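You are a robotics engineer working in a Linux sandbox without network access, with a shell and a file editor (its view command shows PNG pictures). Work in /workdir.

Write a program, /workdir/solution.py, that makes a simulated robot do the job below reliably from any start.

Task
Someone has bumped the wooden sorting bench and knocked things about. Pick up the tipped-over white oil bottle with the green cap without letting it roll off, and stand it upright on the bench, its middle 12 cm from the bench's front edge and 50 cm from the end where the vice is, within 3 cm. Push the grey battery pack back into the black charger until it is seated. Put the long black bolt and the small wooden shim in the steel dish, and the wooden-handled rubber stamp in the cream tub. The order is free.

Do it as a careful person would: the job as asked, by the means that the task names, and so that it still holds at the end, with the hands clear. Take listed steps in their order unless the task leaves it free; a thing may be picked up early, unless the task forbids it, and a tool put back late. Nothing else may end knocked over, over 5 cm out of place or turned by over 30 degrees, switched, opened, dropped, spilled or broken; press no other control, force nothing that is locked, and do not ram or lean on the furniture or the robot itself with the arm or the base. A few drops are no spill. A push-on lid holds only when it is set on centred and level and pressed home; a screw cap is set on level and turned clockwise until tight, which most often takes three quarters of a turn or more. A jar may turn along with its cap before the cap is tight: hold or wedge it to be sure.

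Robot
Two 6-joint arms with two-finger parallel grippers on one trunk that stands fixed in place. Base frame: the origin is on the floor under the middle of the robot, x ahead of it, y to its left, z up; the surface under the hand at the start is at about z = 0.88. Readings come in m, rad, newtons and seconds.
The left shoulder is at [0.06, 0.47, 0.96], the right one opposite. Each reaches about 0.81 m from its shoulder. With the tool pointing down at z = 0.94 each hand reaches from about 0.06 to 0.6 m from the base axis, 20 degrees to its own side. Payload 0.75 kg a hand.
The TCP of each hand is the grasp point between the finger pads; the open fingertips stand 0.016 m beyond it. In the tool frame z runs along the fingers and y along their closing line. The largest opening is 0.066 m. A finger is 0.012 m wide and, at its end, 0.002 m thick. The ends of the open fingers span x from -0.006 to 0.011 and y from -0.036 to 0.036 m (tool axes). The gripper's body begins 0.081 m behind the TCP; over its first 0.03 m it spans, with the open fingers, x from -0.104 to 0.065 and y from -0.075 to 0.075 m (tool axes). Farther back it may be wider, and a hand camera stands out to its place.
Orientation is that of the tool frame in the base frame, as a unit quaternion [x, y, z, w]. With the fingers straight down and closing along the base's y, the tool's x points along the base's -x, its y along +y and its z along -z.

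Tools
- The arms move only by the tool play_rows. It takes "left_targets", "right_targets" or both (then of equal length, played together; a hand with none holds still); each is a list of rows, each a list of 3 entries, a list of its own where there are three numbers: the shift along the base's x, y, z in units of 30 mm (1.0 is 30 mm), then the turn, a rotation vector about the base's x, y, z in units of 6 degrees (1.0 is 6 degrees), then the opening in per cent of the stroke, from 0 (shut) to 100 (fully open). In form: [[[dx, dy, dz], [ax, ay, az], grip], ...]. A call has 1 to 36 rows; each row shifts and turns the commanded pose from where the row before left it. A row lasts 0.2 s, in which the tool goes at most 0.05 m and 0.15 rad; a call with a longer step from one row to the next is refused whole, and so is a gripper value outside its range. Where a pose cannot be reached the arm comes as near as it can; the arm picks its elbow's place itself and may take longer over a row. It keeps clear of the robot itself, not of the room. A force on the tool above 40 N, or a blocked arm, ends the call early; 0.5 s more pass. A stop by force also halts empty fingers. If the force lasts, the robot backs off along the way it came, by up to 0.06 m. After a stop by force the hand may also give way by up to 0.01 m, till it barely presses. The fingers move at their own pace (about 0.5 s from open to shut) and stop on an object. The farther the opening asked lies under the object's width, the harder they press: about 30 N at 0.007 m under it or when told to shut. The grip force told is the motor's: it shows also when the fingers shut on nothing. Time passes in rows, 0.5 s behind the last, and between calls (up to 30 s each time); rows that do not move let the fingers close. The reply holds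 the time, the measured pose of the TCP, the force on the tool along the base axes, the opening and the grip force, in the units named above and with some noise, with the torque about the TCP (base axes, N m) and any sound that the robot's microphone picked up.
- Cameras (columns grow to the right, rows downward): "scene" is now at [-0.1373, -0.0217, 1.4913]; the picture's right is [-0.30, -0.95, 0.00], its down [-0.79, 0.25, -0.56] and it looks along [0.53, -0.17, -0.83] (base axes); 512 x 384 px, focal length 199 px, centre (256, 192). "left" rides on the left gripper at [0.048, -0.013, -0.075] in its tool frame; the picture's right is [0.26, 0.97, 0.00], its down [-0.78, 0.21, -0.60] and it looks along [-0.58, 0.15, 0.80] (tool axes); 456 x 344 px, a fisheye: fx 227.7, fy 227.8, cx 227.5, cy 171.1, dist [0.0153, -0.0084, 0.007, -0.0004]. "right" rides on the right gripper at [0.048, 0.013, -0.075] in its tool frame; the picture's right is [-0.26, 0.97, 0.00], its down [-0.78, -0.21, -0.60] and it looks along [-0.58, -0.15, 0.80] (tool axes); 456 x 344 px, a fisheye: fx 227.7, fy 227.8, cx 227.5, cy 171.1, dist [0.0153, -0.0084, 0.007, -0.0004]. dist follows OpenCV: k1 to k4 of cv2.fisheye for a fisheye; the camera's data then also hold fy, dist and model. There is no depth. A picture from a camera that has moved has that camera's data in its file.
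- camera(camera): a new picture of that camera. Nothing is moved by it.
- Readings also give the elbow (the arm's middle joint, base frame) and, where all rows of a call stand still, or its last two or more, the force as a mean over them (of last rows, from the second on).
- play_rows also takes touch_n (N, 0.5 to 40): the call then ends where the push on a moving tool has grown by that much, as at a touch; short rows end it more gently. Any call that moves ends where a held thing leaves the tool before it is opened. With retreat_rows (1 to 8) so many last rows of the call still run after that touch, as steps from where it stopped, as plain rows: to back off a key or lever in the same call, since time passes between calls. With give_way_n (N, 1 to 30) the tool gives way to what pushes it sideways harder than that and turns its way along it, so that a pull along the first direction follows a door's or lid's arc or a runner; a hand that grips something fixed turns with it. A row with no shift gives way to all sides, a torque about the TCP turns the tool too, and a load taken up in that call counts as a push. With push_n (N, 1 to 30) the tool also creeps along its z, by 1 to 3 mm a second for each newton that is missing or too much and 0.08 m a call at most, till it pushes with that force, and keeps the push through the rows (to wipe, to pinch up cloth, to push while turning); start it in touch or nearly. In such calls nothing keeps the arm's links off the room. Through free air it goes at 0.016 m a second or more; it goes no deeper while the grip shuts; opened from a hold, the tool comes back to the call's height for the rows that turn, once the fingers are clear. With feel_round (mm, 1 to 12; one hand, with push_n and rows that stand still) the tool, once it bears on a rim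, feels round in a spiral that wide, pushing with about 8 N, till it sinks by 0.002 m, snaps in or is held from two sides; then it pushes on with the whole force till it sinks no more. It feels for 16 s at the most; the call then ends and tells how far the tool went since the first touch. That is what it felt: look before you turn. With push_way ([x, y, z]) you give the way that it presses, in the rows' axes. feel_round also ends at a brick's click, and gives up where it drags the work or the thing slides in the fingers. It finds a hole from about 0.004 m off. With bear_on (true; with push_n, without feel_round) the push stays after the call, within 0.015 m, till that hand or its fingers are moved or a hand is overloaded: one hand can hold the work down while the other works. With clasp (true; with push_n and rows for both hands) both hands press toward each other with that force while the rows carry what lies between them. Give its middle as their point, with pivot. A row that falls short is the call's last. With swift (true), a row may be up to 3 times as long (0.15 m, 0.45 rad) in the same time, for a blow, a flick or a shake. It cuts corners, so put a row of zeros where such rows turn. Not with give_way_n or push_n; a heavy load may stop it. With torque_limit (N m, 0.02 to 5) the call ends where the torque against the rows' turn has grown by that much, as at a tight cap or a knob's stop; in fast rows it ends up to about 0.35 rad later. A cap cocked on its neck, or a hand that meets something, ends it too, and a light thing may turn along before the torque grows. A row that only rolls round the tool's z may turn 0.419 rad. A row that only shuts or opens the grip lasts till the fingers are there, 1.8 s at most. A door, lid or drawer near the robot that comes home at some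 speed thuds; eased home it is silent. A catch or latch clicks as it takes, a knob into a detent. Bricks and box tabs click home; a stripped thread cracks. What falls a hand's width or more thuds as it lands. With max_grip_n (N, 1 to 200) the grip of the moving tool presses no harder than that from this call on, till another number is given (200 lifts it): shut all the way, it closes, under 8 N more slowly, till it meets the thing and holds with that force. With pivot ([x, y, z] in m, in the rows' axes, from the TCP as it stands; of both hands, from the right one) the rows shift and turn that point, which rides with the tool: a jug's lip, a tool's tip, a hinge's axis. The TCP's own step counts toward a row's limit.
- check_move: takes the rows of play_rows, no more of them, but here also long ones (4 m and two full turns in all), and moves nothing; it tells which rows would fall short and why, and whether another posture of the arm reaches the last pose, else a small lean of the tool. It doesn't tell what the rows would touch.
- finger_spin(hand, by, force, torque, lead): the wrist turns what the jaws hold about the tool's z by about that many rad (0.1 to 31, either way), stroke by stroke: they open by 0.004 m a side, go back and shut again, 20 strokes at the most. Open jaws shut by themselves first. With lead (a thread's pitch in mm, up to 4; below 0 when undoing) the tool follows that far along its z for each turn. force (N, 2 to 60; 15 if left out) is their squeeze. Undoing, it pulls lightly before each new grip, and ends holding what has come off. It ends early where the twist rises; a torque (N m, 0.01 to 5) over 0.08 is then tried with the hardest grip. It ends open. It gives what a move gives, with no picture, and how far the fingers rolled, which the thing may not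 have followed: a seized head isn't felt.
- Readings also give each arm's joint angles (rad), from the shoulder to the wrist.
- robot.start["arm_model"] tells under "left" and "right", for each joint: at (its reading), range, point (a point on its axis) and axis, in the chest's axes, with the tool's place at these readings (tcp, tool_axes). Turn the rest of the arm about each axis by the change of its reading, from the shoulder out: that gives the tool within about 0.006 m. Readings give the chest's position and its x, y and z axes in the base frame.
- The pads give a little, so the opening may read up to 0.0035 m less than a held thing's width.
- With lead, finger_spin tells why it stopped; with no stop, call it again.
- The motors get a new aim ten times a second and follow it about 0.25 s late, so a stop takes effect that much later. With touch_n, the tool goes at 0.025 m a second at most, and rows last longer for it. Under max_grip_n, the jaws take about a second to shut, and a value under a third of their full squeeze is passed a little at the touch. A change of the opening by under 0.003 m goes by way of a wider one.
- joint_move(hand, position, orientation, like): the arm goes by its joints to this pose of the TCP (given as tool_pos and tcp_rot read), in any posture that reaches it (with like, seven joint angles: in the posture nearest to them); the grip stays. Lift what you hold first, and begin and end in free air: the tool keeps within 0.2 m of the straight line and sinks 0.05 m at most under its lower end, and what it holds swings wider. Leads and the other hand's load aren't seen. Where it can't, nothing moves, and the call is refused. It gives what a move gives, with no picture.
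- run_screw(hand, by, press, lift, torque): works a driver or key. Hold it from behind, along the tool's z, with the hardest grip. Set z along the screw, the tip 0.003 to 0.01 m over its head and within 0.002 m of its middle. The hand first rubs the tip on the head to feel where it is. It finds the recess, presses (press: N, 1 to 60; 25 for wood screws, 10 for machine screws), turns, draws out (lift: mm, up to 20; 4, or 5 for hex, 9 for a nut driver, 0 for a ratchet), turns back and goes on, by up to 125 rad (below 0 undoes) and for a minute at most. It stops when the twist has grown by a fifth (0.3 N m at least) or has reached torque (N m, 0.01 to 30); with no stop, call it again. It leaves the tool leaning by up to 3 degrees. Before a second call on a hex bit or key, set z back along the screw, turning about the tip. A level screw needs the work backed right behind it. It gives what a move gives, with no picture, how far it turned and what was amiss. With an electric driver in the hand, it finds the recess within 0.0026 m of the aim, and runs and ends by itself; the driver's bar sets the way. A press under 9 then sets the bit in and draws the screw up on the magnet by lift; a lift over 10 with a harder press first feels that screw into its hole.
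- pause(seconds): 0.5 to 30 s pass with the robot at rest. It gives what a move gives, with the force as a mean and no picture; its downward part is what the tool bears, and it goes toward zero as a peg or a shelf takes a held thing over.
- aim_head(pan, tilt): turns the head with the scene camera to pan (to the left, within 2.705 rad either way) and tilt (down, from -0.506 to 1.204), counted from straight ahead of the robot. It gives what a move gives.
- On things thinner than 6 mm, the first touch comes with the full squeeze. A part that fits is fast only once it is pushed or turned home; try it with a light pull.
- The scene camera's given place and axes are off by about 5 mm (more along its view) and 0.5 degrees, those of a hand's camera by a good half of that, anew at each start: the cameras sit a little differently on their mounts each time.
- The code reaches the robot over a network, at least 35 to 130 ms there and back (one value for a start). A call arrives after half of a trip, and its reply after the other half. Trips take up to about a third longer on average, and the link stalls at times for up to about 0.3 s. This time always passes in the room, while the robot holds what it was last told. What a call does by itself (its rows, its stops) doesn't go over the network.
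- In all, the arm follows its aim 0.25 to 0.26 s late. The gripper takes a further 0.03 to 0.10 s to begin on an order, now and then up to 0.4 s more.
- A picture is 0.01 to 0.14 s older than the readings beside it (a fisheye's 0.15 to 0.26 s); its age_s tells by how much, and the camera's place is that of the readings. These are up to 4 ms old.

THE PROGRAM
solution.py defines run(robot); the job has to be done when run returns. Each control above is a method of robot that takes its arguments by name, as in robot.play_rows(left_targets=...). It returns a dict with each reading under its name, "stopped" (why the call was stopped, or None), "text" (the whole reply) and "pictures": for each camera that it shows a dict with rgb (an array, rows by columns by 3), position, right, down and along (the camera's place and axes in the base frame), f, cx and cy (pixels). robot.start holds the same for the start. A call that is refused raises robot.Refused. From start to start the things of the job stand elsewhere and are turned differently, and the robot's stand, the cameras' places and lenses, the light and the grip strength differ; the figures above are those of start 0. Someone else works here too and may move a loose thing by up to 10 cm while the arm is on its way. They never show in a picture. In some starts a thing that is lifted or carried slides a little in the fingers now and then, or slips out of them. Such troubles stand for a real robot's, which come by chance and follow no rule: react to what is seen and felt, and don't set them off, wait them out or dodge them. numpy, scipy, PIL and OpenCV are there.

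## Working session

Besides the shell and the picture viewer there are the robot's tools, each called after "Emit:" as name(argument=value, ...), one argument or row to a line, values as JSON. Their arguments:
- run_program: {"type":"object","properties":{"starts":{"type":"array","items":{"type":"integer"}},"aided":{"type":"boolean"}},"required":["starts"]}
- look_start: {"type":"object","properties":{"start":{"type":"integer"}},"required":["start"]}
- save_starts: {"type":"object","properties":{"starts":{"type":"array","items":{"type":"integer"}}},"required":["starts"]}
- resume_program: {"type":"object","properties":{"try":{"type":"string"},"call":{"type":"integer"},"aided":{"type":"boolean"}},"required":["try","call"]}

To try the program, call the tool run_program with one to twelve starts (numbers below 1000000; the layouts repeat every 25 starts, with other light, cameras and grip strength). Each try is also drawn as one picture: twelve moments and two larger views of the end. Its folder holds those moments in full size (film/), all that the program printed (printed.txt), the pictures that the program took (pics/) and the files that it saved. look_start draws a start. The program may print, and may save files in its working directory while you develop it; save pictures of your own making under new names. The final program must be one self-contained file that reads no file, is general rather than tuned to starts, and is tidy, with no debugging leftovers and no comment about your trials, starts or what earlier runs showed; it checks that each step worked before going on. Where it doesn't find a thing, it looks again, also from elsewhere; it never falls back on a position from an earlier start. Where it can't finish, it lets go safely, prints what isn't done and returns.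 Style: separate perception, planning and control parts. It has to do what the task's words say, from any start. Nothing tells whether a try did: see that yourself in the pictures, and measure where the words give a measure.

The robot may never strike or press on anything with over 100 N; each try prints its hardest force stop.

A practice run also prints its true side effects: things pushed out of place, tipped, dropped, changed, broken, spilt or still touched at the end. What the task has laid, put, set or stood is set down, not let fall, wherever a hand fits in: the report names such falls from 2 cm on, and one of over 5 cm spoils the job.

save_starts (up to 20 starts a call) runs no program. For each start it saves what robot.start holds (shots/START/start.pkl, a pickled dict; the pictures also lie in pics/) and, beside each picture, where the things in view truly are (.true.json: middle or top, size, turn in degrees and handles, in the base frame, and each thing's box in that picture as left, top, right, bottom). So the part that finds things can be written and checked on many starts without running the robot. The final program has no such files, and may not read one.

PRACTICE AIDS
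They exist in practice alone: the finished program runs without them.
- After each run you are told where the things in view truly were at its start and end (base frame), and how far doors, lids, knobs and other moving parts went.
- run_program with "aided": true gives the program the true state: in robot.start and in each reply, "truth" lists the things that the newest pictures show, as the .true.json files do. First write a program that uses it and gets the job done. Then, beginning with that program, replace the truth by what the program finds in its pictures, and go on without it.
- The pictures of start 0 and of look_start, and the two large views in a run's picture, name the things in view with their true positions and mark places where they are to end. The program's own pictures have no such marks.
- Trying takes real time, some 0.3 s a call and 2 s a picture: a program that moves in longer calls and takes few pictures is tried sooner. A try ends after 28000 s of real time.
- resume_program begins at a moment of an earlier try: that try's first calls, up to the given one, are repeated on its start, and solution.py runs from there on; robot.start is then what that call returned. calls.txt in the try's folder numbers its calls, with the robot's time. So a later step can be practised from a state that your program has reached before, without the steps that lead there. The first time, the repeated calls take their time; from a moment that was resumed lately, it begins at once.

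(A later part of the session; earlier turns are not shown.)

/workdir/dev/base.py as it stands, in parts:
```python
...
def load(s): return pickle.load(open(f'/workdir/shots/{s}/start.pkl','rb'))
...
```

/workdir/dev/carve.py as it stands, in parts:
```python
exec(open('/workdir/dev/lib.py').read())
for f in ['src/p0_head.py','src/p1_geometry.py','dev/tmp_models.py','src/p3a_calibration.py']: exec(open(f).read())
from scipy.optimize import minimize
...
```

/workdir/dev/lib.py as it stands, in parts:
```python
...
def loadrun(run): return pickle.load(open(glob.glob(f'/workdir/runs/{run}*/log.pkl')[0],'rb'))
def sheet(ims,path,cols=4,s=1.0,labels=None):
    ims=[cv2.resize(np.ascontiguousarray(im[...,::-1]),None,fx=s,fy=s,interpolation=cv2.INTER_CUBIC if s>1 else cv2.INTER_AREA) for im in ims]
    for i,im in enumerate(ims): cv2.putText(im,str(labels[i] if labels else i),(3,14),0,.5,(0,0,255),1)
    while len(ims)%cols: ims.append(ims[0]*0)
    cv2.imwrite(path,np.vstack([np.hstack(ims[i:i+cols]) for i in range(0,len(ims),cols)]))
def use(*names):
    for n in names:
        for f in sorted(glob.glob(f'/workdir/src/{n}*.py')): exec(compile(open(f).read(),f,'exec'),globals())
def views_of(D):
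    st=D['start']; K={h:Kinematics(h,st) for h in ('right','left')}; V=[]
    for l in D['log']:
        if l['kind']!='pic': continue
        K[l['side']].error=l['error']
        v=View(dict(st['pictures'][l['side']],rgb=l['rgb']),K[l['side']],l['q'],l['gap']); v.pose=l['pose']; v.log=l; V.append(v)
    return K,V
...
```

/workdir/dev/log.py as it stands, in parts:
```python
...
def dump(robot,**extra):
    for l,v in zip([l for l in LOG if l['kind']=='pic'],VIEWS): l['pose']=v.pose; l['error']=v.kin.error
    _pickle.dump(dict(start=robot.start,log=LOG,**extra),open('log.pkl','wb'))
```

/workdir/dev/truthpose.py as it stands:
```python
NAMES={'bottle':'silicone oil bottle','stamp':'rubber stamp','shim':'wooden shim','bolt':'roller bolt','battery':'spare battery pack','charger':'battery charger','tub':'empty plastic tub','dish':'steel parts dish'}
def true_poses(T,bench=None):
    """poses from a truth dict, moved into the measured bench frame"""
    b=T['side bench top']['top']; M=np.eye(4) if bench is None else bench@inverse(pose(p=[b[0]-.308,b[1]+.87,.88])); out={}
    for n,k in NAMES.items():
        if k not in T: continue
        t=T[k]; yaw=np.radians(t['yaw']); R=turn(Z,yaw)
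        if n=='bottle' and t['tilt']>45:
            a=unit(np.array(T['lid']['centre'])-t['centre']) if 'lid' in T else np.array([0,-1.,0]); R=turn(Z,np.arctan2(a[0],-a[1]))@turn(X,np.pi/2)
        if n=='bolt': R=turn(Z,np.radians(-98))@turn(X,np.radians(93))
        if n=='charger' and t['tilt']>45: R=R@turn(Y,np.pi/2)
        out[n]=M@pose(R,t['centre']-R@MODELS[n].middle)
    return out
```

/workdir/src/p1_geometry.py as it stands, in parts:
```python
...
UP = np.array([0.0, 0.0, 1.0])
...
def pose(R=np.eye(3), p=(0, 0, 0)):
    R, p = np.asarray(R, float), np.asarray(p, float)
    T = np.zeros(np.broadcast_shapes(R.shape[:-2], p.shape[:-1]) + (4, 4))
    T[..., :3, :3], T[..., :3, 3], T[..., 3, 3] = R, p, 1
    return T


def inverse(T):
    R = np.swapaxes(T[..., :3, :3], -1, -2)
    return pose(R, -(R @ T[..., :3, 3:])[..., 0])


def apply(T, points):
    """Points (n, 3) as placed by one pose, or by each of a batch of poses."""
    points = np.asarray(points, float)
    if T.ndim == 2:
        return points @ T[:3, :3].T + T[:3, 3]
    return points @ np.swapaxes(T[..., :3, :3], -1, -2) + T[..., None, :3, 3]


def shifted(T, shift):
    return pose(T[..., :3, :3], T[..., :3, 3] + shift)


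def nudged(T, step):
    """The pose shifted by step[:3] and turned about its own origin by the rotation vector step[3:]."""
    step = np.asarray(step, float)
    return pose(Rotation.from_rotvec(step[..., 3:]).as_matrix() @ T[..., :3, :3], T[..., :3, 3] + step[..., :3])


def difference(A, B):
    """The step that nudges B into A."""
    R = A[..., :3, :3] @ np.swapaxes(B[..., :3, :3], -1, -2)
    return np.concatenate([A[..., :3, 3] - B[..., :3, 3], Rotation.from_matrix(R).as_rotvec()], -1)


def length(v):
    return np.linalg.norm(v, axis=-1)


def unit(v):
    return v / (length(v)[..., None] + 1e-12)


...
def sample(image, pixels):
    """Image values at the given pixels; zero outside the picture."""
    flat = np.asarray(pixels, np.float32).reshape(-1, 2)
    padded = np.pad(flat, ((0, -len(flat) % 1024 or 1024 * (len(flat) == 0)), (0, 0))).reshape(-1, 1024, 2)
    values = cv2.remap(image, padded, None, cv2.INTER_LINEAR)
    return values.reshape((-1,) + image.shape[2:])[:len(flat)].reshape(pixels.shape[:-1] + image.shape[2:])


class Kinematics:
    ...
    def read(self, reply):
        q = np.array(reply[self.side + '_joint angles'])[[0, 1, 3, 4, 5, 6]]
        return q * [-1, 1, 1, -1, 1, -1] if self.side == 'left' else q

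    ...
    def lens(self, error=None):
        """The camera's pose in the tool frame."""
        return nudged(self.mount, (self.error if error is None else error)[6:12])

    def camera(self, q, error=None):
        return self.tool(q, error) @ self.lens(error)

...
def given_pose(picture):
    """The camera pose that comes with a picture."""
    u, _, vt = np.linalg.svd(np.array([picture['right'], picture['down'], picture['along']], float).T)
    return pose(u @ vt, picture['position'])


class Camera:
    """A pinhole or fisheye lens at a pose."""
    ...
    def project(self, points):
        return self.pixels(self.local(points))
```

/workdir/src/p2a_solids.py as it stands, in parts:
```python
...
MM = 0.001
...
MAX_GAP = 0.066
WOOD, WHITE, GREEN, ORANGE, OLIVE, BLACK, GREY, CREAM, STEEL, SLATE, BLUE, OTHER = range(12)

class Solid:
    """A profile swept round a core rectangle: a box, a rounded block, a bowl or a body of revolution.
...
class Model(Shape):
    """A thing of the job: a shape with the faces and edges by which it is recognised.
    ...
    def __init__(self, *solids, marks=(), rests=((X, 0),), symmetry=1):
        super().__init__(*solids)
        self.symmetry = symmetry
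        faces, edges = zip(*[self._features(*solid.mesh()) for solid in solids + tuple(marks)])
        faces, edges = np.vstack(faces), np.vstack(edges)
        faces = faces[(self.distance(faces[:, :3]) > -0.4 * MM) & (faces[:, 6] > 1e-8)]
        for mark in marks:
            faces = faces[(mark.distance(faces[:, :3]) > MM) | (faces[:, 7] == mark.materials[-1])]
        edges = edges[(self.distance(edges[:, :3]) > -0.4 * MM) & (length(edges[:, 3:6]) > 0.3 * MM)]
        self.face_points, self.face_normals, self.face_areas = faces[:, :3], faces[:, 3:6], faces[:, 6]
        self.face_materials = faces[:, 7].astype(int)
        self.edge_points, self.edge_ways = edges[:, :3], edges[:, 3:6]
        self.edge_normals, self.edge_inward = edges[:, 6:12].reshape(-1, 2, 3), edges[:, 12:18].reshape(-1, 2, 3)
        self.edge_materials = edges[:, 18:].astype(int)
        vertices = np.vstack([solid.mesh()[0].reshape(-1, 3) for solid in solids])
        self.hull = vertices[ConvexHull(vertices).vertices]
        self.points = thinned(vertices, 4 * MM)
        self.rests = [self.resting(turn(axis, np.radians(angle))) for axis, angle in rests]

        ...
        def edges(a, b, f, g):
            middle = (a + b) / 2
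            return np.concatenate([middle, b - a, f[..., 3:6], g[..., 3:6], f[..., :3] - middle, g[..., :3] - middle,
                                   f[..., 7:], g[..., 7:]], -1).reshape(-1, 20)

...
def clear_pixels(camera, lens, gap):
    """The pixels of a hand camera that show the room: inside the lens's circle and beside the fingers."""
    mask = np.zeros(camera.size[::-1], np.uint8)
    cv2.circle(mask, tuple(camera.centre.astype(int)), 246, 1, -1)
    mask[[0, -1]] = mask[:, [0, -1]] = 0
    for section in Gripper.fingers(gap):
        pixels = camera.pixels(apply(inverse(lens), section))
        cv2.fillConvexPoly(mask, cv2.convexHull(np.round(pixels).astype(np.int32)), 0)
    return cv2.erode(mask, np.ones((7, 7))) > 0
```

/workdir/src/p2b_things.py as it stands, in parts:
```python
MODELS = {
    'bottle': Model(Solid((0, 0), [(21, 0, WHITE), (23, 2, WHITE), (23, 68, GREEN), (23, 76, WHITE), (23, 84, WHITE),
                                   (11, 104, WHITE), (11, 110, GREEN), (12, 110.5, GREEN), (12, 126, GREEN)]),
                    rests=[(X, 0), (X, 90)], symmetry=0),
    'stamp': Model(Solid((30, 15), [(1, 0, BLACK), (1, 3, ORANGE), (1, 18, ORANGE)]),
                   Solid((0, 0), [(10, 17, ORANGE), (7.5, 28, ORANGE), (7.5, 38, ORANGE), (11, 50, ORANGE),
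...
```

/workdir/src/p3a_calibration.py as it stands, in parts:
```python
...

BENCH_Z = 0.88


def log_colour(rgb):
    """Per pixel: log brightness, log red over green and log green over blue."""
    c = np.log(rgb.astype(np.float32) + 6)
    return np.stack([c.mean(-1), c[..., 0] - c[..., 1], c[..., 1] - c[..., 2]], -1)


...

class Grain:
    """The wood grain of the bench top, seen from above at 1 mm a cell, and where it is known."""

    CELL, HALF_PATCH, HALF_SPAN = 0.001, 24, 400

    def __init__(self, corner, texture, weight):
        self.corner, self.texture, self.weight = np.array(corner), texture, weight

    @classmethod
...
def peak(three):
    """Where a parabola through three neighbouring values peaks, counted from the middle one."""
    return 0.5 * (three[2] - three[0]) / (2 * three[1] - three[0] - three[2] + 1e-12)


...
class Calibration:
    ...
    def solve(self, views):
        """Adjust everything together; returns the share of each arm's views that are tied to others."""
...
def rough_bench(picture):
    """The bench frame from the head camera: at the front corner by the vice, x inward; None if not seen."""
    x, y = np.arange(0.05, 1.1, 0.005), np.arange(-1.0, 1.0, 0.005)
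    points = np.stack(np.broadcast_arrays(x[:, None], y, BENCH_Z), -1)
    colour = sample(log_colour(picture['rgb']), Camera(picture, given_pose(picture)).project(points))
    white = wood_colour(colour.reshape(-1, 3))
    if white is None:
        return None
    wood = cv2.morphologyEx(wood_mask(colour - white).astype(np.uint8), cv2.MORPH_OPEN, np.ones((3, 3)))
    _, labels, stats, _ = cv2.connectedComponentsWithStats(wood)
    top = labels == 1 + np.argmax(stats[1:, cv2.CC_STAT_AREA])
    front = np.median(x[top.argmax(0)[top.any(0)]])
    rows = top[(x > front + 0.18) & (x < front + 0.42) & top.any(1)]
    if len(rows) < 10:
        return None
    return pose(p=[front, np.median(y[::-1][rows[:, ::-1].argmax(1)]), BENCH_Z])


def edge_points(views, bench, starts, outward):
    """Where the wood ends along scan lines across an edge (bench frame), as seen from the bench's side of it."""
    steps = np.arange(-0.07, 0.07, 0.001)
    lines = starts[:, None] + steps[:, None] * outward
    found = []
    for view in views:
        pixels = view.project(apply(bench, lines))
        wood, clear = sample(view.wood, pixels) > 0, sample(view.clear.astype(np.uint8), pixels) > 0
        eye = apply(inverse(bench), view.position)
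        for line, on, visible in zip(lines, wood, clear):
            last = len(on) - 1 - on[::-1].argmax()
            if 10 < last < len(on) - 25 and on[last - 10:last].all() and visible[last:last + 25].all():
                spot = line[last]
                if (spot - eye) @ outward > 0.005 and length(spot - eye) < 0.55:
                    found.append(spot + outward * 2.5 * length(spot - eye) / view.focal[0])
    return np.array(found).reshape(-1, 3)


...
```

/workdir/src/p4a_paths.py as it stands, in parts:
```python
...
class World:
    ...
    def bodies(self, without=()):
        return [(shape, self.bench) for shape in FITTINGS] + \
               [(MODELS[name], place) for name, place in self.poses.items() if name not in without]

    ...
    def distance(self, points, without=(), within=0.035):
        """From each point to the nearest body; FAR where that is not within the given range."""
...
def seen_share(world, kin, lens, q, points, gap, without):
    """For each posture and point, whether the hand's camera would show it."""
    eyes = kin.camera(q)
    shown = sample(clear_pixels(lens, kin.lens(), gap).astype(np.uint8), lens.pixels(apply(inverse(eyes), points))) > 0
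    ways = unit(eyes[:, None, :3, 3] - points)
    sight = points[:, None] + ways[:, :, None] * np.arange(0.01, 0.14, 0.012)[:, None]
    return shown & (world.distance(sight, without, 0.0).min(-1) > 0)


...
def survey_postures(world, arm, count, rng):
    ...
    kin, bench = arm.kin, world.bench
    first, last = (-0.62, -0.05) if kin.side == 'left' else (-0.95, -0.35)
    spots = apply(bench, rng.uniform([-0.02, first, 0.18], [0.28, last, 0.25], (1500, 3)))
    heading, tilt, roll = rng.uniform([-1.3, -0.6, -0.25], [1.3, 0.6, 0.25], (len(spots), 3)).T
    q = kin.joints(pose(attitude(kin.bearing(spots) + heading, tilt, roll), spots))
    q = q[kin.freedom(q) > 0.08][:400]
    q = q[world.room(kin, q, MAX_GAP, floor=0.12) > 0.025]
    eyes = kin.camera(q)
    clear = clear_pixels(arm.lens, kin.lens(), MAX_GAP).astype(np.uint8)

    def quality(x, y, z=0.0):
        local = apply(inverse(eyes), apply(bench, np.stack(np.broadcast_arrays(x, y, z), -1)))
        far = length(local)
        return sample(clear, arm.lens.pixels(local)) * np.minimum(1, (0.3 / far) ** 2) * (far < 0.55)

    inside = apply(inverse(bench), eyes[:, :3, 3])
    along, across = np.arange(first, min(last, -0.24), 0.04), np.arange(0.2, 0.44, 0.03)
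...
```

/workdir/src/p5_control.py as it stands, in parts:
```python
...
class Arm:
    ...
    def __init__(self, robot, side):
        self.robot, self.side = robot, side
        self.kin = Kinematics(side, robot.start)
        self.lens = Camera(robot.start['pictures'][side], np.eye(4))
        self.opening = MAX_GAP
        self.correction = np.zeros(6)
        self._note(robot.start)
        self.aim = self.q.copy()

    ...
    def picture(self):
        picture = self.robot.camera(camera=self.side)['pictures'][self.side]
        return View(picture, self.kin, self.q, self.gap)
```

```bash
cd /workdir; cat > src/p3b_fit.py <<'E'
# ======================================================================================
# Perception: finding the things
# ======================================================================================


def unhidden(points, eye, bodies):
    """Which points the eye sees past the given (shape, pose) bodies."""
    ways, seen = unit(eye - points), np.ones(len(points), bool)
    for shape, place in bodies:
        middle, radius = apply(place, shape.middle), length(shape.half)
        along = ((middle - points) * ways).sum(-1)
        near = np.flatnonzero(seen & (along > -radius) & (length(points + along[:, None] * ways - middle) < radius))
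        if len(near):
            steps = along[near, None] + np.arange(-radius, radius, max(2.5 * MM, radius / 30))
            sight = points[near, None] + steps[..., None] * ways[near, None]
            seen[near] = ((shape.distance(apply(inverse(place), sight)) > -0.4 * MM) | (steps < 2 * MM)).all(1)
    return seen


def shown(view, points, bodies):
    visible = (sample(view.clear, view.project(points)) > 0) & (points[:, Z] > BENCH_Z - 2 * MM)
    visible[visible] = unhidden(points[visible], view.position, bodies)
    return visible


@dataclass
class Outline:
    """Pieces of a model's edges in one view: where, which way across them, and the materials before and behind."""
    points: np.ndarray
    across: np.ndarray
    pixels: np.ndarray
    materials: np.ndarray

    @classmethod
    def of(cls, model, place, view, others):
        sight = unit(apply(inverse(place), view.position) - model.edge_points)
        facing = np.einsum('eij,ej->ei', model.edge_normals, sight)
        rim = (facing[:, 0] > 0) != (facing[:, 1] > 0)
        pick = np.flatnonzero(rim | (model.edge_marked & (facing.min(1) > 0.2)))
        rim, sight, facing, materials = rim[pick], sight[pick], facing[pick], model.edge_materials[pick]
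        across = np.cross(model.edge_ways[pick], sight)
        outward = np.where(rim[:, None], model.edge_normals[pick].sum(1), np.diff(model.edge_inward[pick], axis=1)[:, 0])
        across *= np.sign((across * outward).sum(-1))[:, None]
        materials[rim, 0], materials[rim, 1] = materials[rim, facing[rim].argmax(1)], OTHER
        points = apply(place, model.edge_points[pick])
        pixels = length(across) / length(points - view.position) * view.focal[0]
        keep = shown(view, points, [(model, place)] + others) & (pixels > 0.2)
        return cls(points[keep], unit(across[keep]) @ place[:3, :3].T, np.minimum(pixels[keep], 5), materials[keep])

    def measure(self, view, reach):
        """How far across each piece the picture's edge lies, how marked it is (0 to 1), and a pixel's size."""
        pixel = length(self.points - view.position) / view.focal[0]
        half = int(np.clip(reach / pixel.mean(), 2, 24)) + 4
        steps = np.arange(-half, half + 1)
        spots = view.project(self.points[:, None] + (steps * pixel[:, None])[..., None] * self.across[:, None])
        rgb = sample(view.levelled, spots)
        contrast = length(rgb[:, 2:] - rgb[:, :-2])[:, 2:-2]
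        sharp = contrast / (contrast + 10 + 0.08 * length(rgb[:, 3:-3]))
        likeness = view.likeness(spots, self.materials)
        change = likeness[..., 0] - likeness[..., 1]
        before, behind = change[:, :-6] + change[:, 1:-5], change[:, 5:-1] + change[:, 6:]
        same = (self.materials[:, :1] == self.materials[:, 1:]) | (self.materials[:, :1] == OTHER)
        fitting = np.where(same, 0.4, 0.2 * likeness[:, 1:-5, 0] + 0.8 * np.clip((before - behind) / 2, 0, 1))
        clear = sample(view.clear, spots) > 0
        crest = (contrast[:, 1:-1] >= contrast[:, :-2]) & (contrast[:, 1:-1] > contrast[:, 2:])
        marked = (sharp * (0.05 + fitting) * clear[:, :-6] * clear[:, 6:])[:, 1:-1] * crest
        best = np.argmax(marked * np.exp(-0.5 * (steps[4:-4] / (half - 3)) ** 2), 1)
        rows = np.arange(len(best))
        fine = np.clip(peak(contrast[rows, best + np.arange(3)[:, None]]), -0.5, 0.5)
        return (steps[4:-4][best] + fine) * pixel, marked[rows, best], pixel


def refine(model, place, views, others, stiffness, reaches):
    """Move a model onto its edges in the views. stiffness (6 x 6) ties its middle and axes to the given pose."""
    centred = pose(p=model.middle)
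    first = place = place @ centred
    for reach in reaches:
        slopes, misses, spreads, weights = [], [], [], []
        for view in views:
            outline = Outline.of(model, place @ inverse(centred), view, others)
            if len(outline.points) > 3:
                miss, marked, pixel = outline.measure(view, reach)
                weight = np.minimum(marked / 0.35, 1) ** 2 * outline.pixels
                slopes.append(np.c_[outline.across, np.cross(outline.points - place[:3, 3], outline.across)])
                misses.append(miss), spreads.append(0.5 * pixel + 0.25 * MM)
                weights.append(weight * min(0.1, 25 / outline.pixels.sum()))
        if not slopes:
            break
        slope, miss, spread, weight = map(np.concatenate, (slopes, misses, spreads, weights))
        step, offset = np.zeros(6), difference(place, first)
        for tolerance in np.linspace(reach / 2, reach / 8, 4):
            trust = weight / spread ** 2 / (1 + ((miss - slope @ step) / np.maximum(tolerance, spread)) ** 2) ** 2
            step = np.linalg.solve((slope.T * trust) @ slope + stiffness, (slope.T * trust) @ miss - stiffness @ offset)
        place = nudged(place, step)
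    return place @ inverse(centred)


def visible_faces(model, place, view, others, most=250):
    """Pixels, materials and sizes in pixels of the model's faces that the view shows."""
    sight = apply(inverse(place), view.position) - model.face_points
    size = model.face_areas * (model.face_normals * sight).sum(-1) / length(sight) ** 3 * view.focal[0] ** 2
    pick = np.flatnonzero((size > 0) & (model.face_materials != OTHER))
    stride = len(pick) // most + 1
    pick = pick[::stride]
    points = apply(place, model.face_points[pick])
    keep = shown(view, points, [(model, place)] + others)
    return view.project(points[keep]), model.face_materials[pick[keep]], size[pick[keep]] * stride, \
        size[pick[keep]].sum() / (size[pick].sum() + 1e-9)
E
python3 - <<'E'
s=open('src/p3a_calibration.py').read()
i=s.index('def log_colour'); j=s.index('class Grain')
new='''WOOD_RGB = np.array([190, 160, 132], np.float32)

# Each material's colour where the bench shows as WOOD_RGB: mean and spread of log_colour.
COLOURS = []


def log_colour(rgb):
    """Per pixel: log brightness, log red over green and log green over blue."""
    c = np.log(rgb.astype(np.float32) + 8)
    return np.stack([c.mean(-1), c[..., 0] - c[..., 1], c[..., 1] - c[..., 2]], -1)


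def wood_colour(rgb):
    """The commonest warm, bright colour among the given pixels, or None if there is little of it."""
    colour = log_colour(rgb)
    warm = (colour[:, 0] > 4.2) & (colour[:, 1] > 0.08) & (colour[:, 2] > 0.08)
    if warm.sum() < 1500:
        return None
    return np.median(rgb[length((colour - np.median(colour[warm], 0)) / [0.4, 0.08, 0.08]) < 1.5], 0)


def wood_mask(levelled):
    """Bare bench in a picture that is levelled to show it as WOOD_RGB."""
    off = log_colour(cv2.GaussianBlur(levelled, (0, 0), 1.0)) - log_colour(WOOD_RGB)
    mask = (length(off[..., 1:]) < 0.10) & (np.abs(off[..., 0]) < 0.5)
    _, labels, stats, _ = cv2.connectedComponentsWithStats((~mask).astype(np.uint8))
    stain = (stats[labels, cv2.CC_STAT_AREA] < 120) & (off[..., 0] > -0.1)
    return (mask | stain).astype(np.uint8)


class View(Camera):
    """A hand camera's picture, with the posture that it was taken in.

    usual_wood is the colour that this camera has so far shown for the bench; it serves where little is in sight.
    """

    def __init__(self, picture, kin, q, gap, usual_wood):
        super().__init__(picture, kin.camera(q))
        self.kin, self.q, self.gap, self.rgb = kin, q, gap, picture['rgb']
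        self.clear = clear_pixels(self, kin.lens(), gap)
        self.wood_rgb = wood_colour(self.rgb[self.clear > 0][::4])
        if self.wood_rgb is None:
            self.wood_rgb = usual_wood
        self.levelled = self.rgb * (WOOD_RGB / self.wood_rgb).astype(np.float32)
        self.wood = cv2.erode(wood_mask(self.levelled) & self.clear, np.ones((5, 5)))

    @property
    def tool(self):
        return self.pose @ inverse(self.kin.lens())

    def likeness(self, pixels, materials):
        return np.stack([np.ones(pixels.shape[:-1]),np.ones(pixels.shape[:-1])],-1)


'''
s=s[:i]+new+s[j:]
s=s.replace("BENCH_Z = 0.88\n\n\nWOOD_RGB","BENCH_Z = 0.88\nWOOD_RGB")
s=s.replace('''    colour = sample(log_colour(picture['rgb']), Camera(picture, given_pose(picture)).project(points))
    white = wood_colour(colour.reshape(-1, 3))
    if white is None:
        return None
    wood = cv2.morphologyEx(wood_mask(colour - white).astype(np.uint8), cv2.MORPH_OPEN, np.ones((3, 3)))
''','''    rgb = sample(picture['rgb'], Camera(picture, given_pose(picture)).project(points))
    wood_rgb = wood_colour(rgb.reshape(-1, 3))
    if wood_rgb is None:
        return None
    wood = cv2.morphologyEx(wood_mask(rgb * (WOOD_RGB / wood_rgb)), cv2.MORPH_OPEN, np.ones((3, 3)))
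''').replace("sample(view.clear.astype(np.uint8), pixels)","sample(view.clear, pixels)")
open('src/p3a_calibration.py','w').write(s)
s=open('src/p2a_solids.py').read()
s=s.replace("return cv2.erode(mask, np.ones((7, 7))) > 0","return cv2.erode(mask, np.ones((7, 7)))")
s=s.replace("        self.edge_materials = edges[:, 18:].astype(int)\n","        self.edge_materials = edges[:, 18:].astype(int)\n        self.edge_marked = (edges[:, 18] != edges[:, 19]) | (self.edge_normals.prod(1).sum(-1) < 0.6)\n")
open('src/p2a_solids.py','w').write(s)
s=open('src/p4a_paths.py').read()
s=s.replace("gap).astype(np.uint8)","gap)").replace("MAX_GAP).astype(np.uint8)","MAX_GAP)")
open('src/p4a_paths.py','w').write(s)
s=open('src/p5_control.py').read()
s=s.replace("        return View(picture, self.kin, self.q, self.gap)","        view = View(picture, self.kin, self.q, self.gap, self.wood_rgb)\n        self.wood_rgb = 0.7 * self.wood_rgb + 0.3 * view.wood_rgb\n        return view").replace("        self.opening = MAX_GAP\n","        self.wood_rgb = WOOD_RGB\n        self.opening = MAX_GAP\n")
open('src/p5_control.py','w').write(s)
s=open('dev/lib.py').read().replace("l['q'],l['gap']);","l['q'],l['gap'],WOOD_RGB);")
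s+='''
def crop(v,model,T,others=(),size=300,draw=True,pad=1.15):
    c=apply(T,model.middle); r=length(model.half)/length(c-v.position)*v.focal[0]*pad; k=size/2/r; u=v.project(c)
    M=np.array([[k,0,size/2-k*u[0]],[0,k,size/2-k*u[1]]]); im=cv2.warpAffine(np.clip(255*(v.levelled/255)**.7,0,255).astype(np.uint8),M,(size,size),flags=cv2.INTER_CUBIC)
    if draw:
        o=Outline.of(model,T,v,list(others))
        for p,m in zip(v.project(o.points)@M[:,:2].T+M[:,2],o.materials): cv2.circle(im,tuple((p*16).astype(int)),14,(255,0,0) if m[1]==OTHER else (255,255,0),-1,cv2.LINE_AA,4)
    return im
'''
open('dev/lib.py','w').write(s)
E
cat > dev/boot.py <<'E'
exec(open('/workdir/dev/lib.py').read()); use('p0','p1','p2','p3','p4a'); exec(open('dev/truthpose.py').read())
ST=np.diag(1/np.array([.02,.02,.001,.02,.02,.3])**2)
def boot(run,names=None):
    D=loadrun(run); K,V=views_of(D); P=true_poses(D['TT'],D['bench']); out={}
    for n in names or P:
        vs=[v for v in V if v.log.get('of')==n]; others=[(MODELS[k],T) for k,T in P.items() if k!=n]
        vs+=sorted([v for v in V if v not in vs and shown(v,apply(P[n],MODELS[n].hull),[]).mean()>.9],key=lambda v:length(v.position-P[n][:3,3]))[:3]
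        out[n]=(refine(MODELS[n],P[n],vs,others,ST,np.array([6,6,4,3,2,2])*MM),vs,others,P[n])
    return out
if __name__=='__main__':
    o=boot(sys.argv[1]); ims=[]
    for n in sys.argv[2:]:
        T,vs,ot,T0=o[n]; print(n,difference(T,T0)*1e3)
        ims+=[crop(v,MODELS[n],T,ot,470) for v in (vs*2)[:4]]
    sheet(ims,'tmp/a.png',4)
E
python3 dev/boot.py 007_start2 bottle stamp battery charger
```

```text
bottle [-0.68  0.96 -0.04 -2.1  -0.14 -9.76]
stamp [ 0.61  1.71 -0.5  -4.8  -9.49 40.51]
battery [ 1.49  1.3  -0.21  3.16  5.82 13.68]
charger [-1.23  0.4  -0.47 -5.53  7.45 -7.29]
```

View /workdir/tmp/a.png

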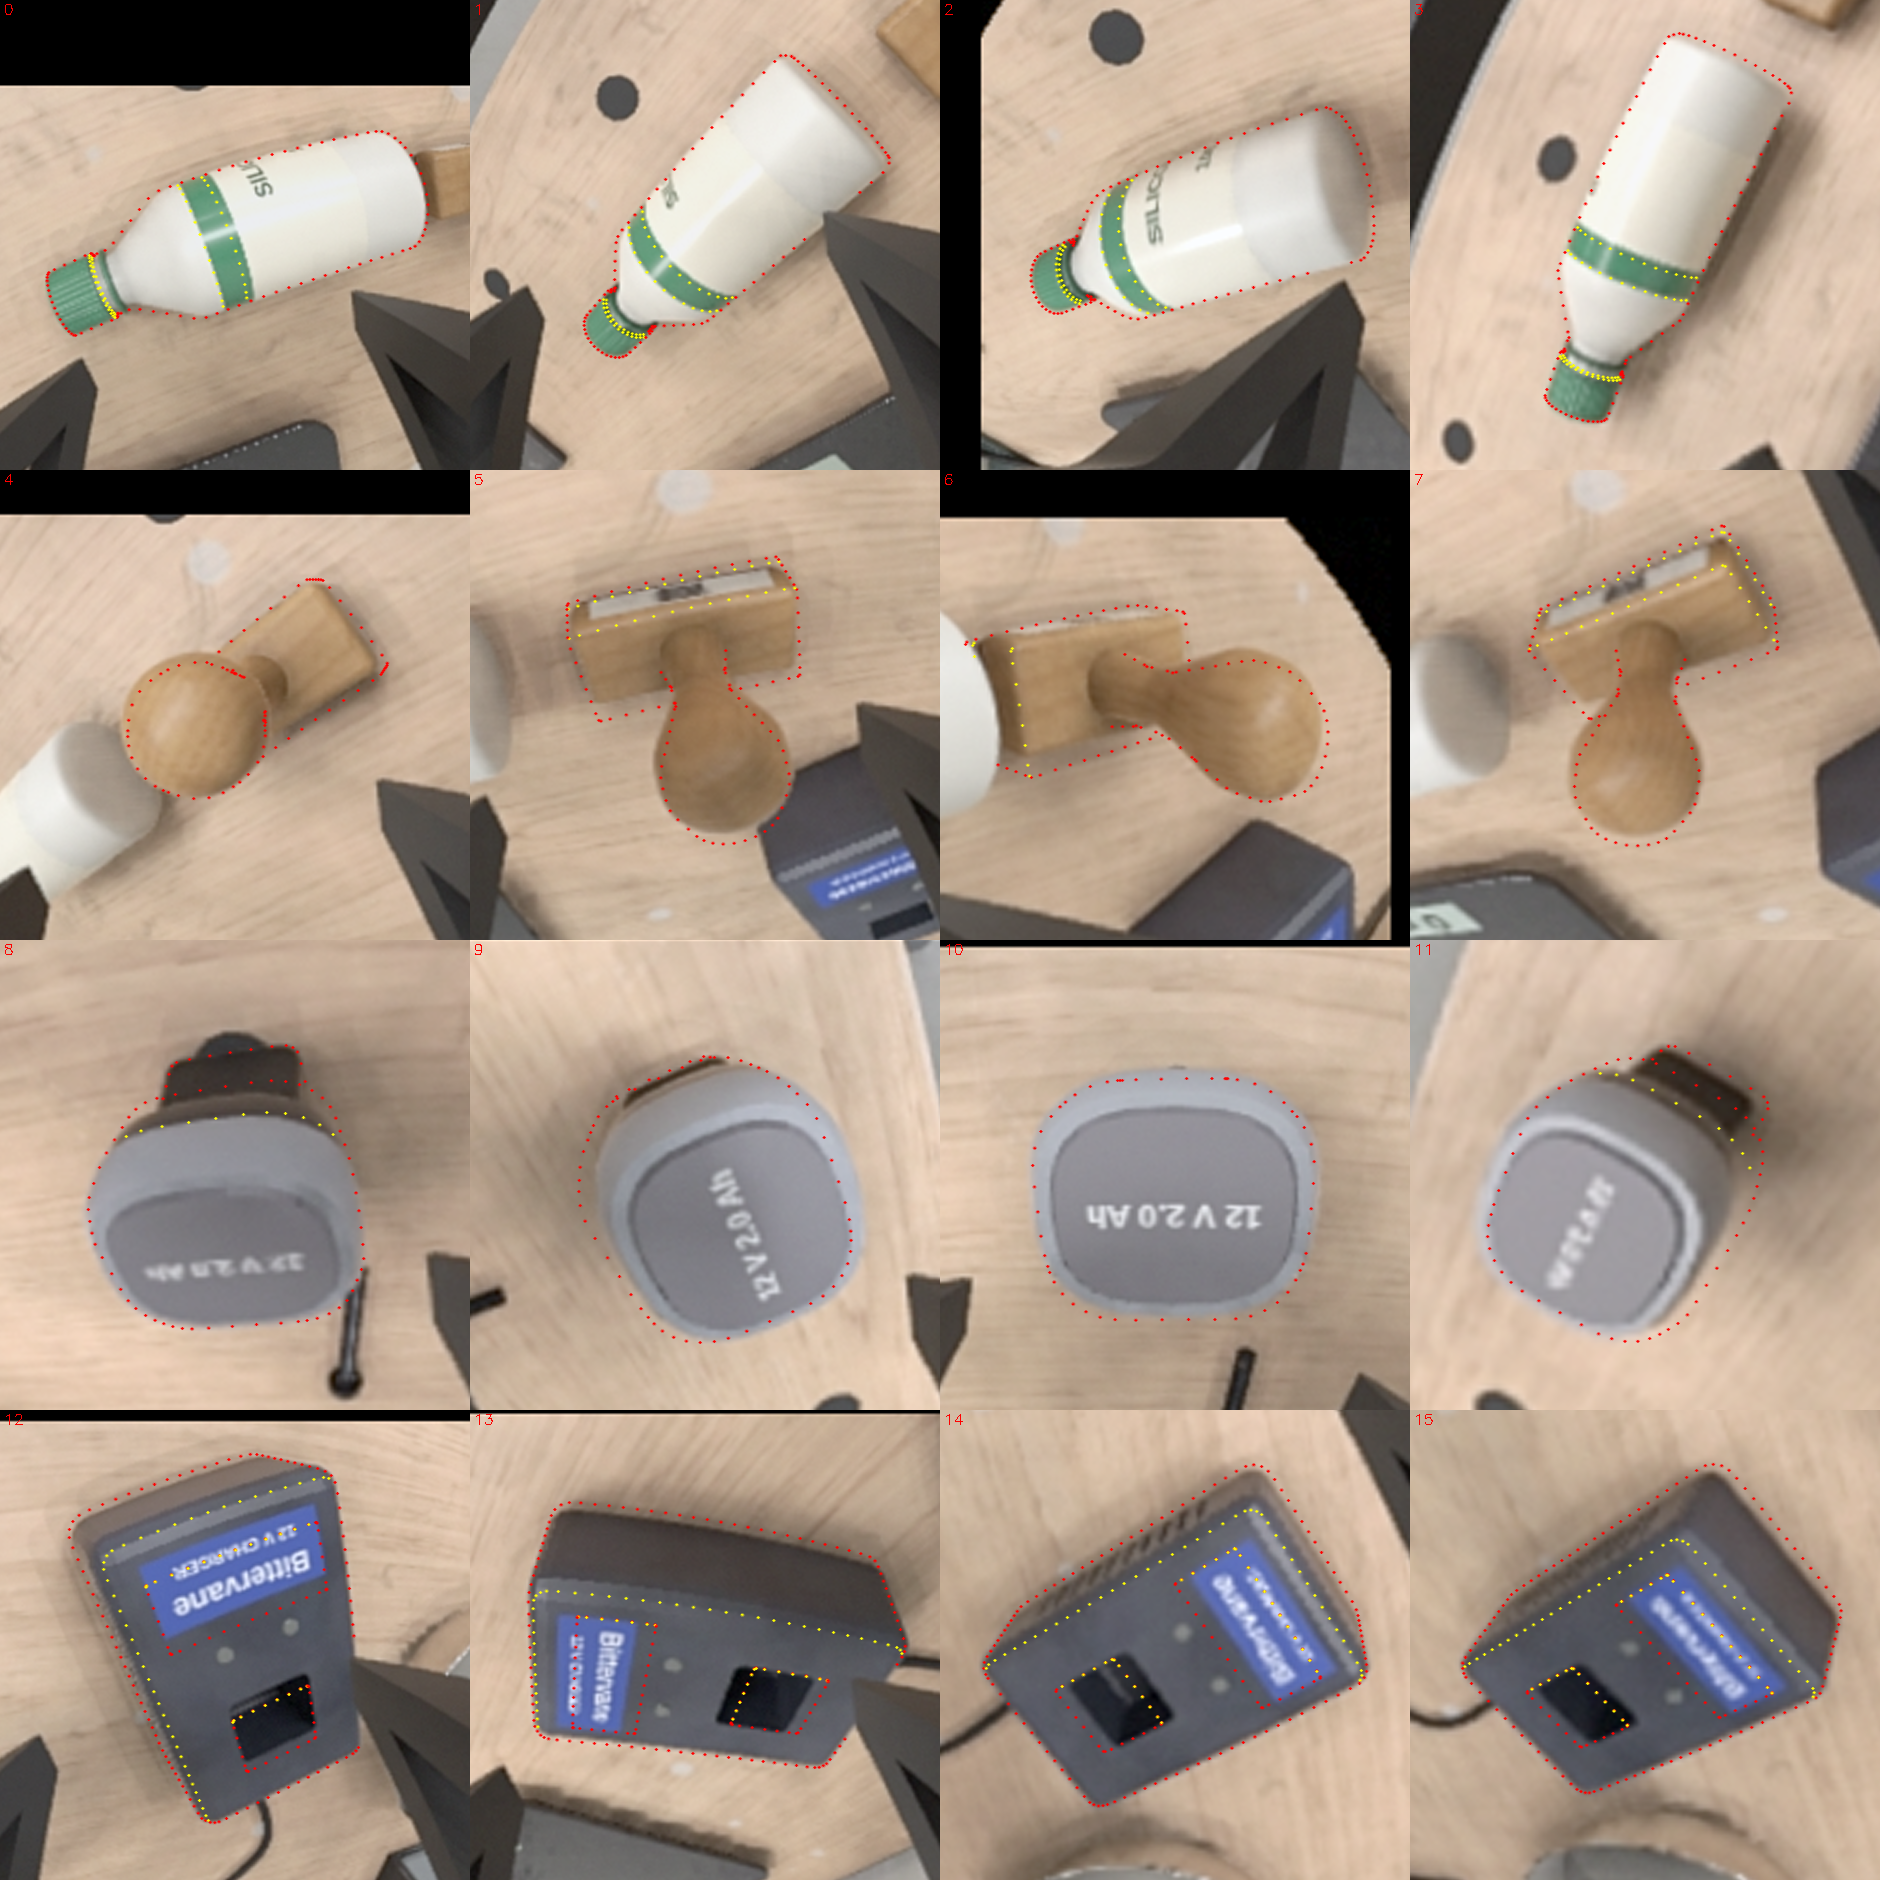

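```bash
cd /workdir; sed -i 's/WOOD, WHITE, GREEN, ORANGE, OLIVE, BLACK, GREY, CREAM, STEEL, SLATE, BLUE, OTHER = range(12)/WOOD, WHITE, GREEN, ORANGE, OLIVE, BLACK, GREY, PLATE, CREAM, STEEL, SLATE, BLUE, OTHER = range(13)/' src/p2a_solids.py
cat > dev/shapes.py <<'E'
exec(open('/workdir/dev/boot.py').read().split("if __name__")[0])
from scipy.spatial import cKDTree
import re
SRC={
'bottle':'''Model(Solid((0, 0), [({19}, 0, WHITE), ({a=22.8}, {3}, WHITE), ({a}, {68}, GREEN), ({a}, {76}, WHITE), ({a}, {82}, WHITE), ({20}, {90}, WHITE),
                                   ({b=9.5}, {104}, WHITE), ({b}, {109}, GREEN), ({c=12}, {110.5}, GREEN), ({c}, {126}, GREEN)]),
                    rests=[(X, 0), (X, 90)], symmetry=0)''',
'stamp':'''Model(Solid(({27}, {11.5}), [(2.5, 0, ORANGE), (2.5, {17}, ORANGE), (1, {18.5}, ORANGE)]),
                   Solid((0, 0), [({8}, 17, ORANGE), ({6.5}, 27, ORANGE), ({7}, 37, ORANGE), ({11}, 49, ORANGE), ({14.5}, 58, ORANGE),
                                  ({14.8}, 65, ORANGE), ({12}, 72, ORANGE), (6, {77}, ORANGE)]),
                   rests=[(X, 0), (X, 91), (Y, 104)], symmetry=2)''',
'shim':'''Model(Solid(({58.5}, {5.5}), [(0.5, 0, OLIVE), (0.5, {19.9}, OLIVE)]), rests=[(X, 0), (X, 90)], symmetry=2)''',
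'bolt':'''Model(Solid((0, 0), [({a=5}, 0, BLACK), ({a}, {b=4.8}, BLACK), ({c=2.5}, {b}, BLACK), ({c}, {59.9}, BLACK)]),
                  rests=[(X, 93)], symmetry=0)''',
'battery':'''Model(Solid(({11.5}, {10}), [(2.8, 0, BLACK), (2.8, 24, BLACK)]),
                     Solid(({a=7}, {b=4.5}), [({12.2}, {23}, BLACK), ({15.5}, {29}, BLACK), ({17.2}, {35}, GREY), ({17.7}, {44}, GREY),
                                        ({17}, {50.5}, GREY), ({14.5}, {53}, PLATE)]),
                     rests=[(X, 0), (X, 180), (X, 75), (Y, 73)], symmetry=2)''',
'charger':'''Model(Solid(({32}, {54.5}), [({6.5}, 0, SLATE), (6.5, {44}, SLATE), ({3.5}, {h=48}, SLATE)]),
                     marks=[patch(({28}, {12}), ({0.01}, {-41}), {h}, SLATE, BLUE),
                            patch(({15.7}, {14}), ({0.01}, {21}), {h}, SLATE, BLACK)],
                     rests=[(X, 0), (Y, 91), (Y, -91)])''',
'tub':'''Model(Solid(({22.4}, {27.4}), [({12}, 0, CREAM), ({17}, {8}, CREAM), ({a=20}, {h=59.9}, CREAM), ({a}-2.5, {h}, CREAM), (12, 3, CREAM)]), symmetry=2)''',
'dish':'''Model(Solid((0, 0), [({57}, 0, OTHER), ({71}, 38, OTHER), ({a=74}, {h=41}, STEEL), ({a}-4, {h}, STEEL), (54, 3, STEEL)]),
                  symmetry=0)'''}
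def patch(half,at,height,around,material):
    return Solid(np.subtract(half,1),[(3.5,height-0.6,around),(1,height,material)],at)
def template(src):
    x=[];names={}
    def f(m):
        t=m.group(1)
        if t in names: return '{%d}'%names[t]
        if '=' in t: n,t=t.split('='); names[n]=len(x)
        x.append(float(t)); return '{%d}'%(len(x)-1)
    return re.sub(r'\{([^}]*)\}',f,src),np.array(x)
if __name__=='__main__':
  runs=['007_start%d/'%i for i in (0,1,2,3,5,6,7,8,9)]
  data={n:[] for n in sys.argv[1:]}
  for r in runs:
    o=boot(r,sys.argv[1:])
    for n in data:
        for v in o[n][1]: v.wood=None
        data[n].append(list(o[n]))
  for n,items in data.items():
    tp,x=template(SRC[n]); x=x+1e-3*np.arange(1,len(x)+1)/7; x0=x.copy(); mk=lambda x:eval(tp.format(*x))
    for reach in (4,3,3,2,2,1.5):
        m=mk(x); dP=[]
        for e in np.eye(len(x)):
            m2=mk(x+1e-4*e); d,i=cKDTree(m2.edge_points).query(m.edge_points); dP.append(np.where(d[:,None]<1e-6,(m2.edge_points[i]-m.edge_points)/1e-4,0))
        dP=np.stack(dP,-1); tree=cKDTree(m.edge_points); H=np.eye(len(x))/2.**2; g=(x0-x)/2.**2; rs=[]
        for it in items:
            T0=it[3].copy(); T=it[0]; c=apply(T,m.middle)
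            T=shifted(T,-UP*(apply(T,m.hull)[:,2].min()-BENCH_Z)); T=it[0]=refine(m,T,it[1],it[2],ST,[reach*MM]*2); A=[];b=[]
            for v in it[1]:
                o=Outline.of(m,T,v,it[2])
                if len(o.points)<4: continue
                miss,mk_,px=o.measure(v,reach*MM); idx=tree.query(apply(inverse(T),o.points))[1]
                w=np.sqrt(np.minimum(mk_/.2,1)**2*o.pixels*.03)/(.5*px+.00025)/(1+(miss/(reach*MM/3))**2)
                A.append(np.c_[np.einsum('ei,eij->ej',o.across@T[:3,:3],dP[idx]),o.across,np.cross(o.points-T[:3,3],o.across)]*w[:,None]); b.append(miss*w); rs+=list(abs(miss[mk_>.1]))
            A=np.vstack(A);b=np.concatenate(b); N=A.T@A; G=A.T@b; k=len(x); S=np.diag(1/np.array([.02,.02,.0004,.005,.005,.3])**2)
            N[k:,k:]+=S; G[k+2]-=S[2,2]*(apply(T,m.hull)[:,2].min()-BENCH_Z)
            Q=N[:k,k:]@np.linalg.inv(N[k:,k:]); H+=N[:k,:k]-Q@N[k:,:k]; g+=G[:k]-Q@G[k:]
        x=x+np.linalg.solve(H,g)
    print(n,'median miss mm %.2f'%(np.median(rs)*1e3),'sd',np.sqrt(np.diag(np.linalg.inv(H))).round(1)); print(tp.format(*x.round(1)))
    pickle.dump(tp.format(*x.round(1)),open(f'tmp/shape_{n}.pkl','wb'))
E
(python3 dev/shapes.py bottle stamp shim bolt > tmp/o1.txt 2>&1 &  python3 dev/shapes.py battery charger tub dish > tmp/o2.txt 2>&1; wait); cat tmp/o1.txt tmp/o2.txt
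```

```text
Traceback (most recent call last):
  File "/workdir/dev/shapes.py", line 40, in <module>
    o=boot(r,sys.argv[1:])
  File "<string>", line 4, in boot
  File "<string>", line 5, in loadrun
IndexError: list index out of range
Traceback (most recent call last):
  File "/workdir/dev/shapes.py", line 40, in <module>
    o=boot(r,sys.argv[1:])
  File "<string>", line 4, in boot
  File "<string>", line 5, in loadrun
IndexError: list index out of range
```

```bash
cd /workdir; sed -i "s#^def loadrun.*#def loadrun(run): return pickle.load(open((glob.glob(f'/workdir/runs/{run}/log.pkl') or glob.glob(f'/workdir/runs/{run}*/log.pkl'))[0],'rb'))#" dev/lib.py; sed -i "s#007_start%d/#007_start%d#" dev/shapes.py; export OMP_NUM_THREADS=1 OPENBLAS_NUM_THREADS=1
(python3 dev/shapes.py bottle stamp shim bolt > tmp/o1.txt 2>&1 &  python3 dev/shapes.py battery charger tub dish > tmp/o2.txt 2>&1; wait); cat tmp/o1.txt tmp/o2.txt
```

```text
bottle median miss mm 0.26 sd [1.5 0.1 0.4 0.4 0.4 0.7 1.1 1.7 0.3 0.8 0.5 0.1 1.  0.5]
Model(Solid((0, 0), [(17.8, 0, WHITE), (22.9, 2.0, WHITE), (22.9, 65.2, GREEN), (22.9, 75.1, WHITE), (22.9, 80.2, WHITE), (17.9, 88.7, WHITE),
                                   (8.7, 103.7, WHITE), (8.7, 107.8, GREEN), (11.7, 110.4, GREEN), (11.7, 126.1, GREEN)]),
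                    rests=[(X, 0), (X, 90)], symmetry=0)
stamp median miss mm 0.37 sd [0.2 0.2 0.6 0.8 1.  0.5 0.3 0.3 0.2 0.1 0.3 0.8]
Model(Solid((27.3, 11.2), [(2.5, 0, ORANGE), (2.5, 16.0, ORANGE), (1, 17.5, ORANGE)]),
                   Solid((0, 0), [(8.6, 17, ORANGE), (6.9, 27, ORANGE), (7.5, 37, ORANGE), (12.4, 49, ORANGE), (15.6, 58, ORANGE),
                                  (15.4, 65, ORANGE), (11.2, 72, ORANGE), (6, 75.1, ORANGE)]),
                   rests=[(X, 0), (X, 91), (Y, 104)], symmetry=2)
shim median miss mm 0.16 sd [0.2 0.1 0.2]
Model(Solid((58.4, 5.4), [(0.5, 0, OLIVE), (0.5, 19.3, OLIVE)]), rests=[(X, 0), (X, 90)], symmetry=2)
bolt median miss mm 0.19 sd [0.2 0.3 0.1 0.4]
Model(Solid((0, 0), [(6.0, 0, BLACK), (6.0, 4.4, BLACK), (2.7, 4.4, BLACK), (2.7, 59.1, BLACK)]),
                  rests=[(X, 93)], symmetry=0)
battery median miss mm 0.23 sd [0.2 0.2 0.3 0.3 1.2 1.4 0.4 0.8 0.4 0.3 0.3 1.3 0.4 0.4 0.3 0.2]
Model(Solid((10.9, 9.5), [(2.8, 0, BLACK), (2.8, 24, BLACK)]),
                     Solid((6.9, 4.3), [(11.8, 23.8, BLACK), (15.9, 29.4, BLACK), (17.9, 38.6, GREY), (18.6, 45.0, GREY),
                                        (17.6, 50.1, GREY), (14.0, 52.1, PLATE)]),
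                     rests=[(X, 0), (X, 180), (X, 75), (Y, 73)], symmetry=2)
charger median miss mm 0.28 sd [0.2 0.2 0.2 0.4 0.3 0.2 0.2 0.1 0.2 0.2 0.2 0.2 0.2 0.2]
Model(Solid((32.8, 56.0), [(4.9, 0, SLATE), (6.5, 42.3, SLATE), (2.3, 46.9, SLATE)]),
                     marks=[patch((28.2, 12.1), (0.1, -40.3), 46.9, SLATE, BLUE),
                            patch((16.0, 14.1), (0.0, 20.0), 46.9, SLATE, BLACK)],
                     rests=[(X, 0), (Y, 91), (Y, -91)])
tub median miss mm 0.79 sd [0.2 0.2 0.6 0.4 1.3 0.2 0.2]
Model(Solid((22.4, 27.4), [(14.1, 0, CREAM), (17.8, 7.5, CREAM), (19.6, 57.9, CREAM), (19.6-2.5, 57.9, CREAM), (12, 3, CREAM)]), symmetry=2)
dish median miss mm 1.09 sd [0.3 0.2 0.1 0.2]
Model(Solid((0, 0), [(57.7, 0, OTHER), (72.2, 38, OTHER), (74.3, 39.7, STEEL), (74.3-4, 39.7, STEEL), (54, 3, STEEL)]),
                  symmetry=0)
```

```bash
cd /workdir; cat > /tmp/t.py <<'E'
exec(open('/workdir/dev/shapes.py').read().split("if __name__=='__main__':\n  runs")[0])
for n in SRC: MODELS[n]=eval(pickle.load(open(f'tmp/shape_{n}.pkl','rb')))
ST=np.diag(1/np.array([.02,.02,.01,.02,.02,.3])**2)
R={n:[] for n in SRC};E=[]
for i in (0,1,2,3,5,6,7,8,9):
    o=boot('007_start%d'%i); D=loadrun('007_start%d'%i); P=[l for l in D['log'] if l['kind']=='pic']; E+=[P[0]['error'],P[12]['error']]
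    for n in o: T=o[n][0]; m=MODELS[n]; R[n].append(np.r_[(apply(T,m.hull)[:,2].min()-.88)*1e3,(apply(T,m.middle)-apply(o[n][3],m.middle))*1e3,apply(T,m.middle)[2]*1e3-880])
for n in R: print(n,np.mean(R[n],0),np.std(R[n],0))
print(np.mean(E,0)*1e3); print(np.std(E,0)*1e3)
ims=[]
for n in ('tub','dish','battery','stamp'): ims+=[crop(v,MODELS[n],o[n][0],o[n][2],400) for v in (o[n][1]*2)[:4]]
sheet(ims,'tmp/a.png',4)
E
python3 /tmp/t.py
```

```text
bottle [-0.77 -0.3   0.61  0.36 22.36] [0.24 0.47 1.52 0.16 0.16]
stamp [ 0.16 -0.16  2.09 -1.16 37.84] [0.23 0.45 1.58 0.21 0.21]
shim [ 0.16 -0.07  1.77 -0.08  9.92] [0.13 0.48 1.33 0.1  0.1 ]
bolt [-0.19  0.59  1.3   0.37  4.37] [0.19 0.51 1.2  0.2  0.2 ]
battery [ 0.21  0.19  1.77 -0.69 26.31] [0.1  0.41 1.13 0.11 0.11]
charger [ 0.39 -0.1   1.33  0.44 24.44] [0.26 0.32 1.54 0.23 0.23]
tub [ 0.7   1.1   2.12  0.2  30.2 ] [0.54 0.5  1.04 0.47 0.47]
dish [ 1.69 -0.52  0.11  1.67 22.67] [1.19 1.12 0.65 0.87 0.87]
[ 0.85 -0.15 -0.2  -0.65  7.25 -3.28 -0.1   0.54 -0.12 -1.64 -1.15 -0.1   0.    0.   -0.89  1.32 -0.63  0.01]
[12.75  3.91  4.81 36.78 16.45 46.71  2.09  1.07  2.36  3.89  3.06  0.43  0.11  1.54  1.36  2.76  4.82  0.2 ]
```

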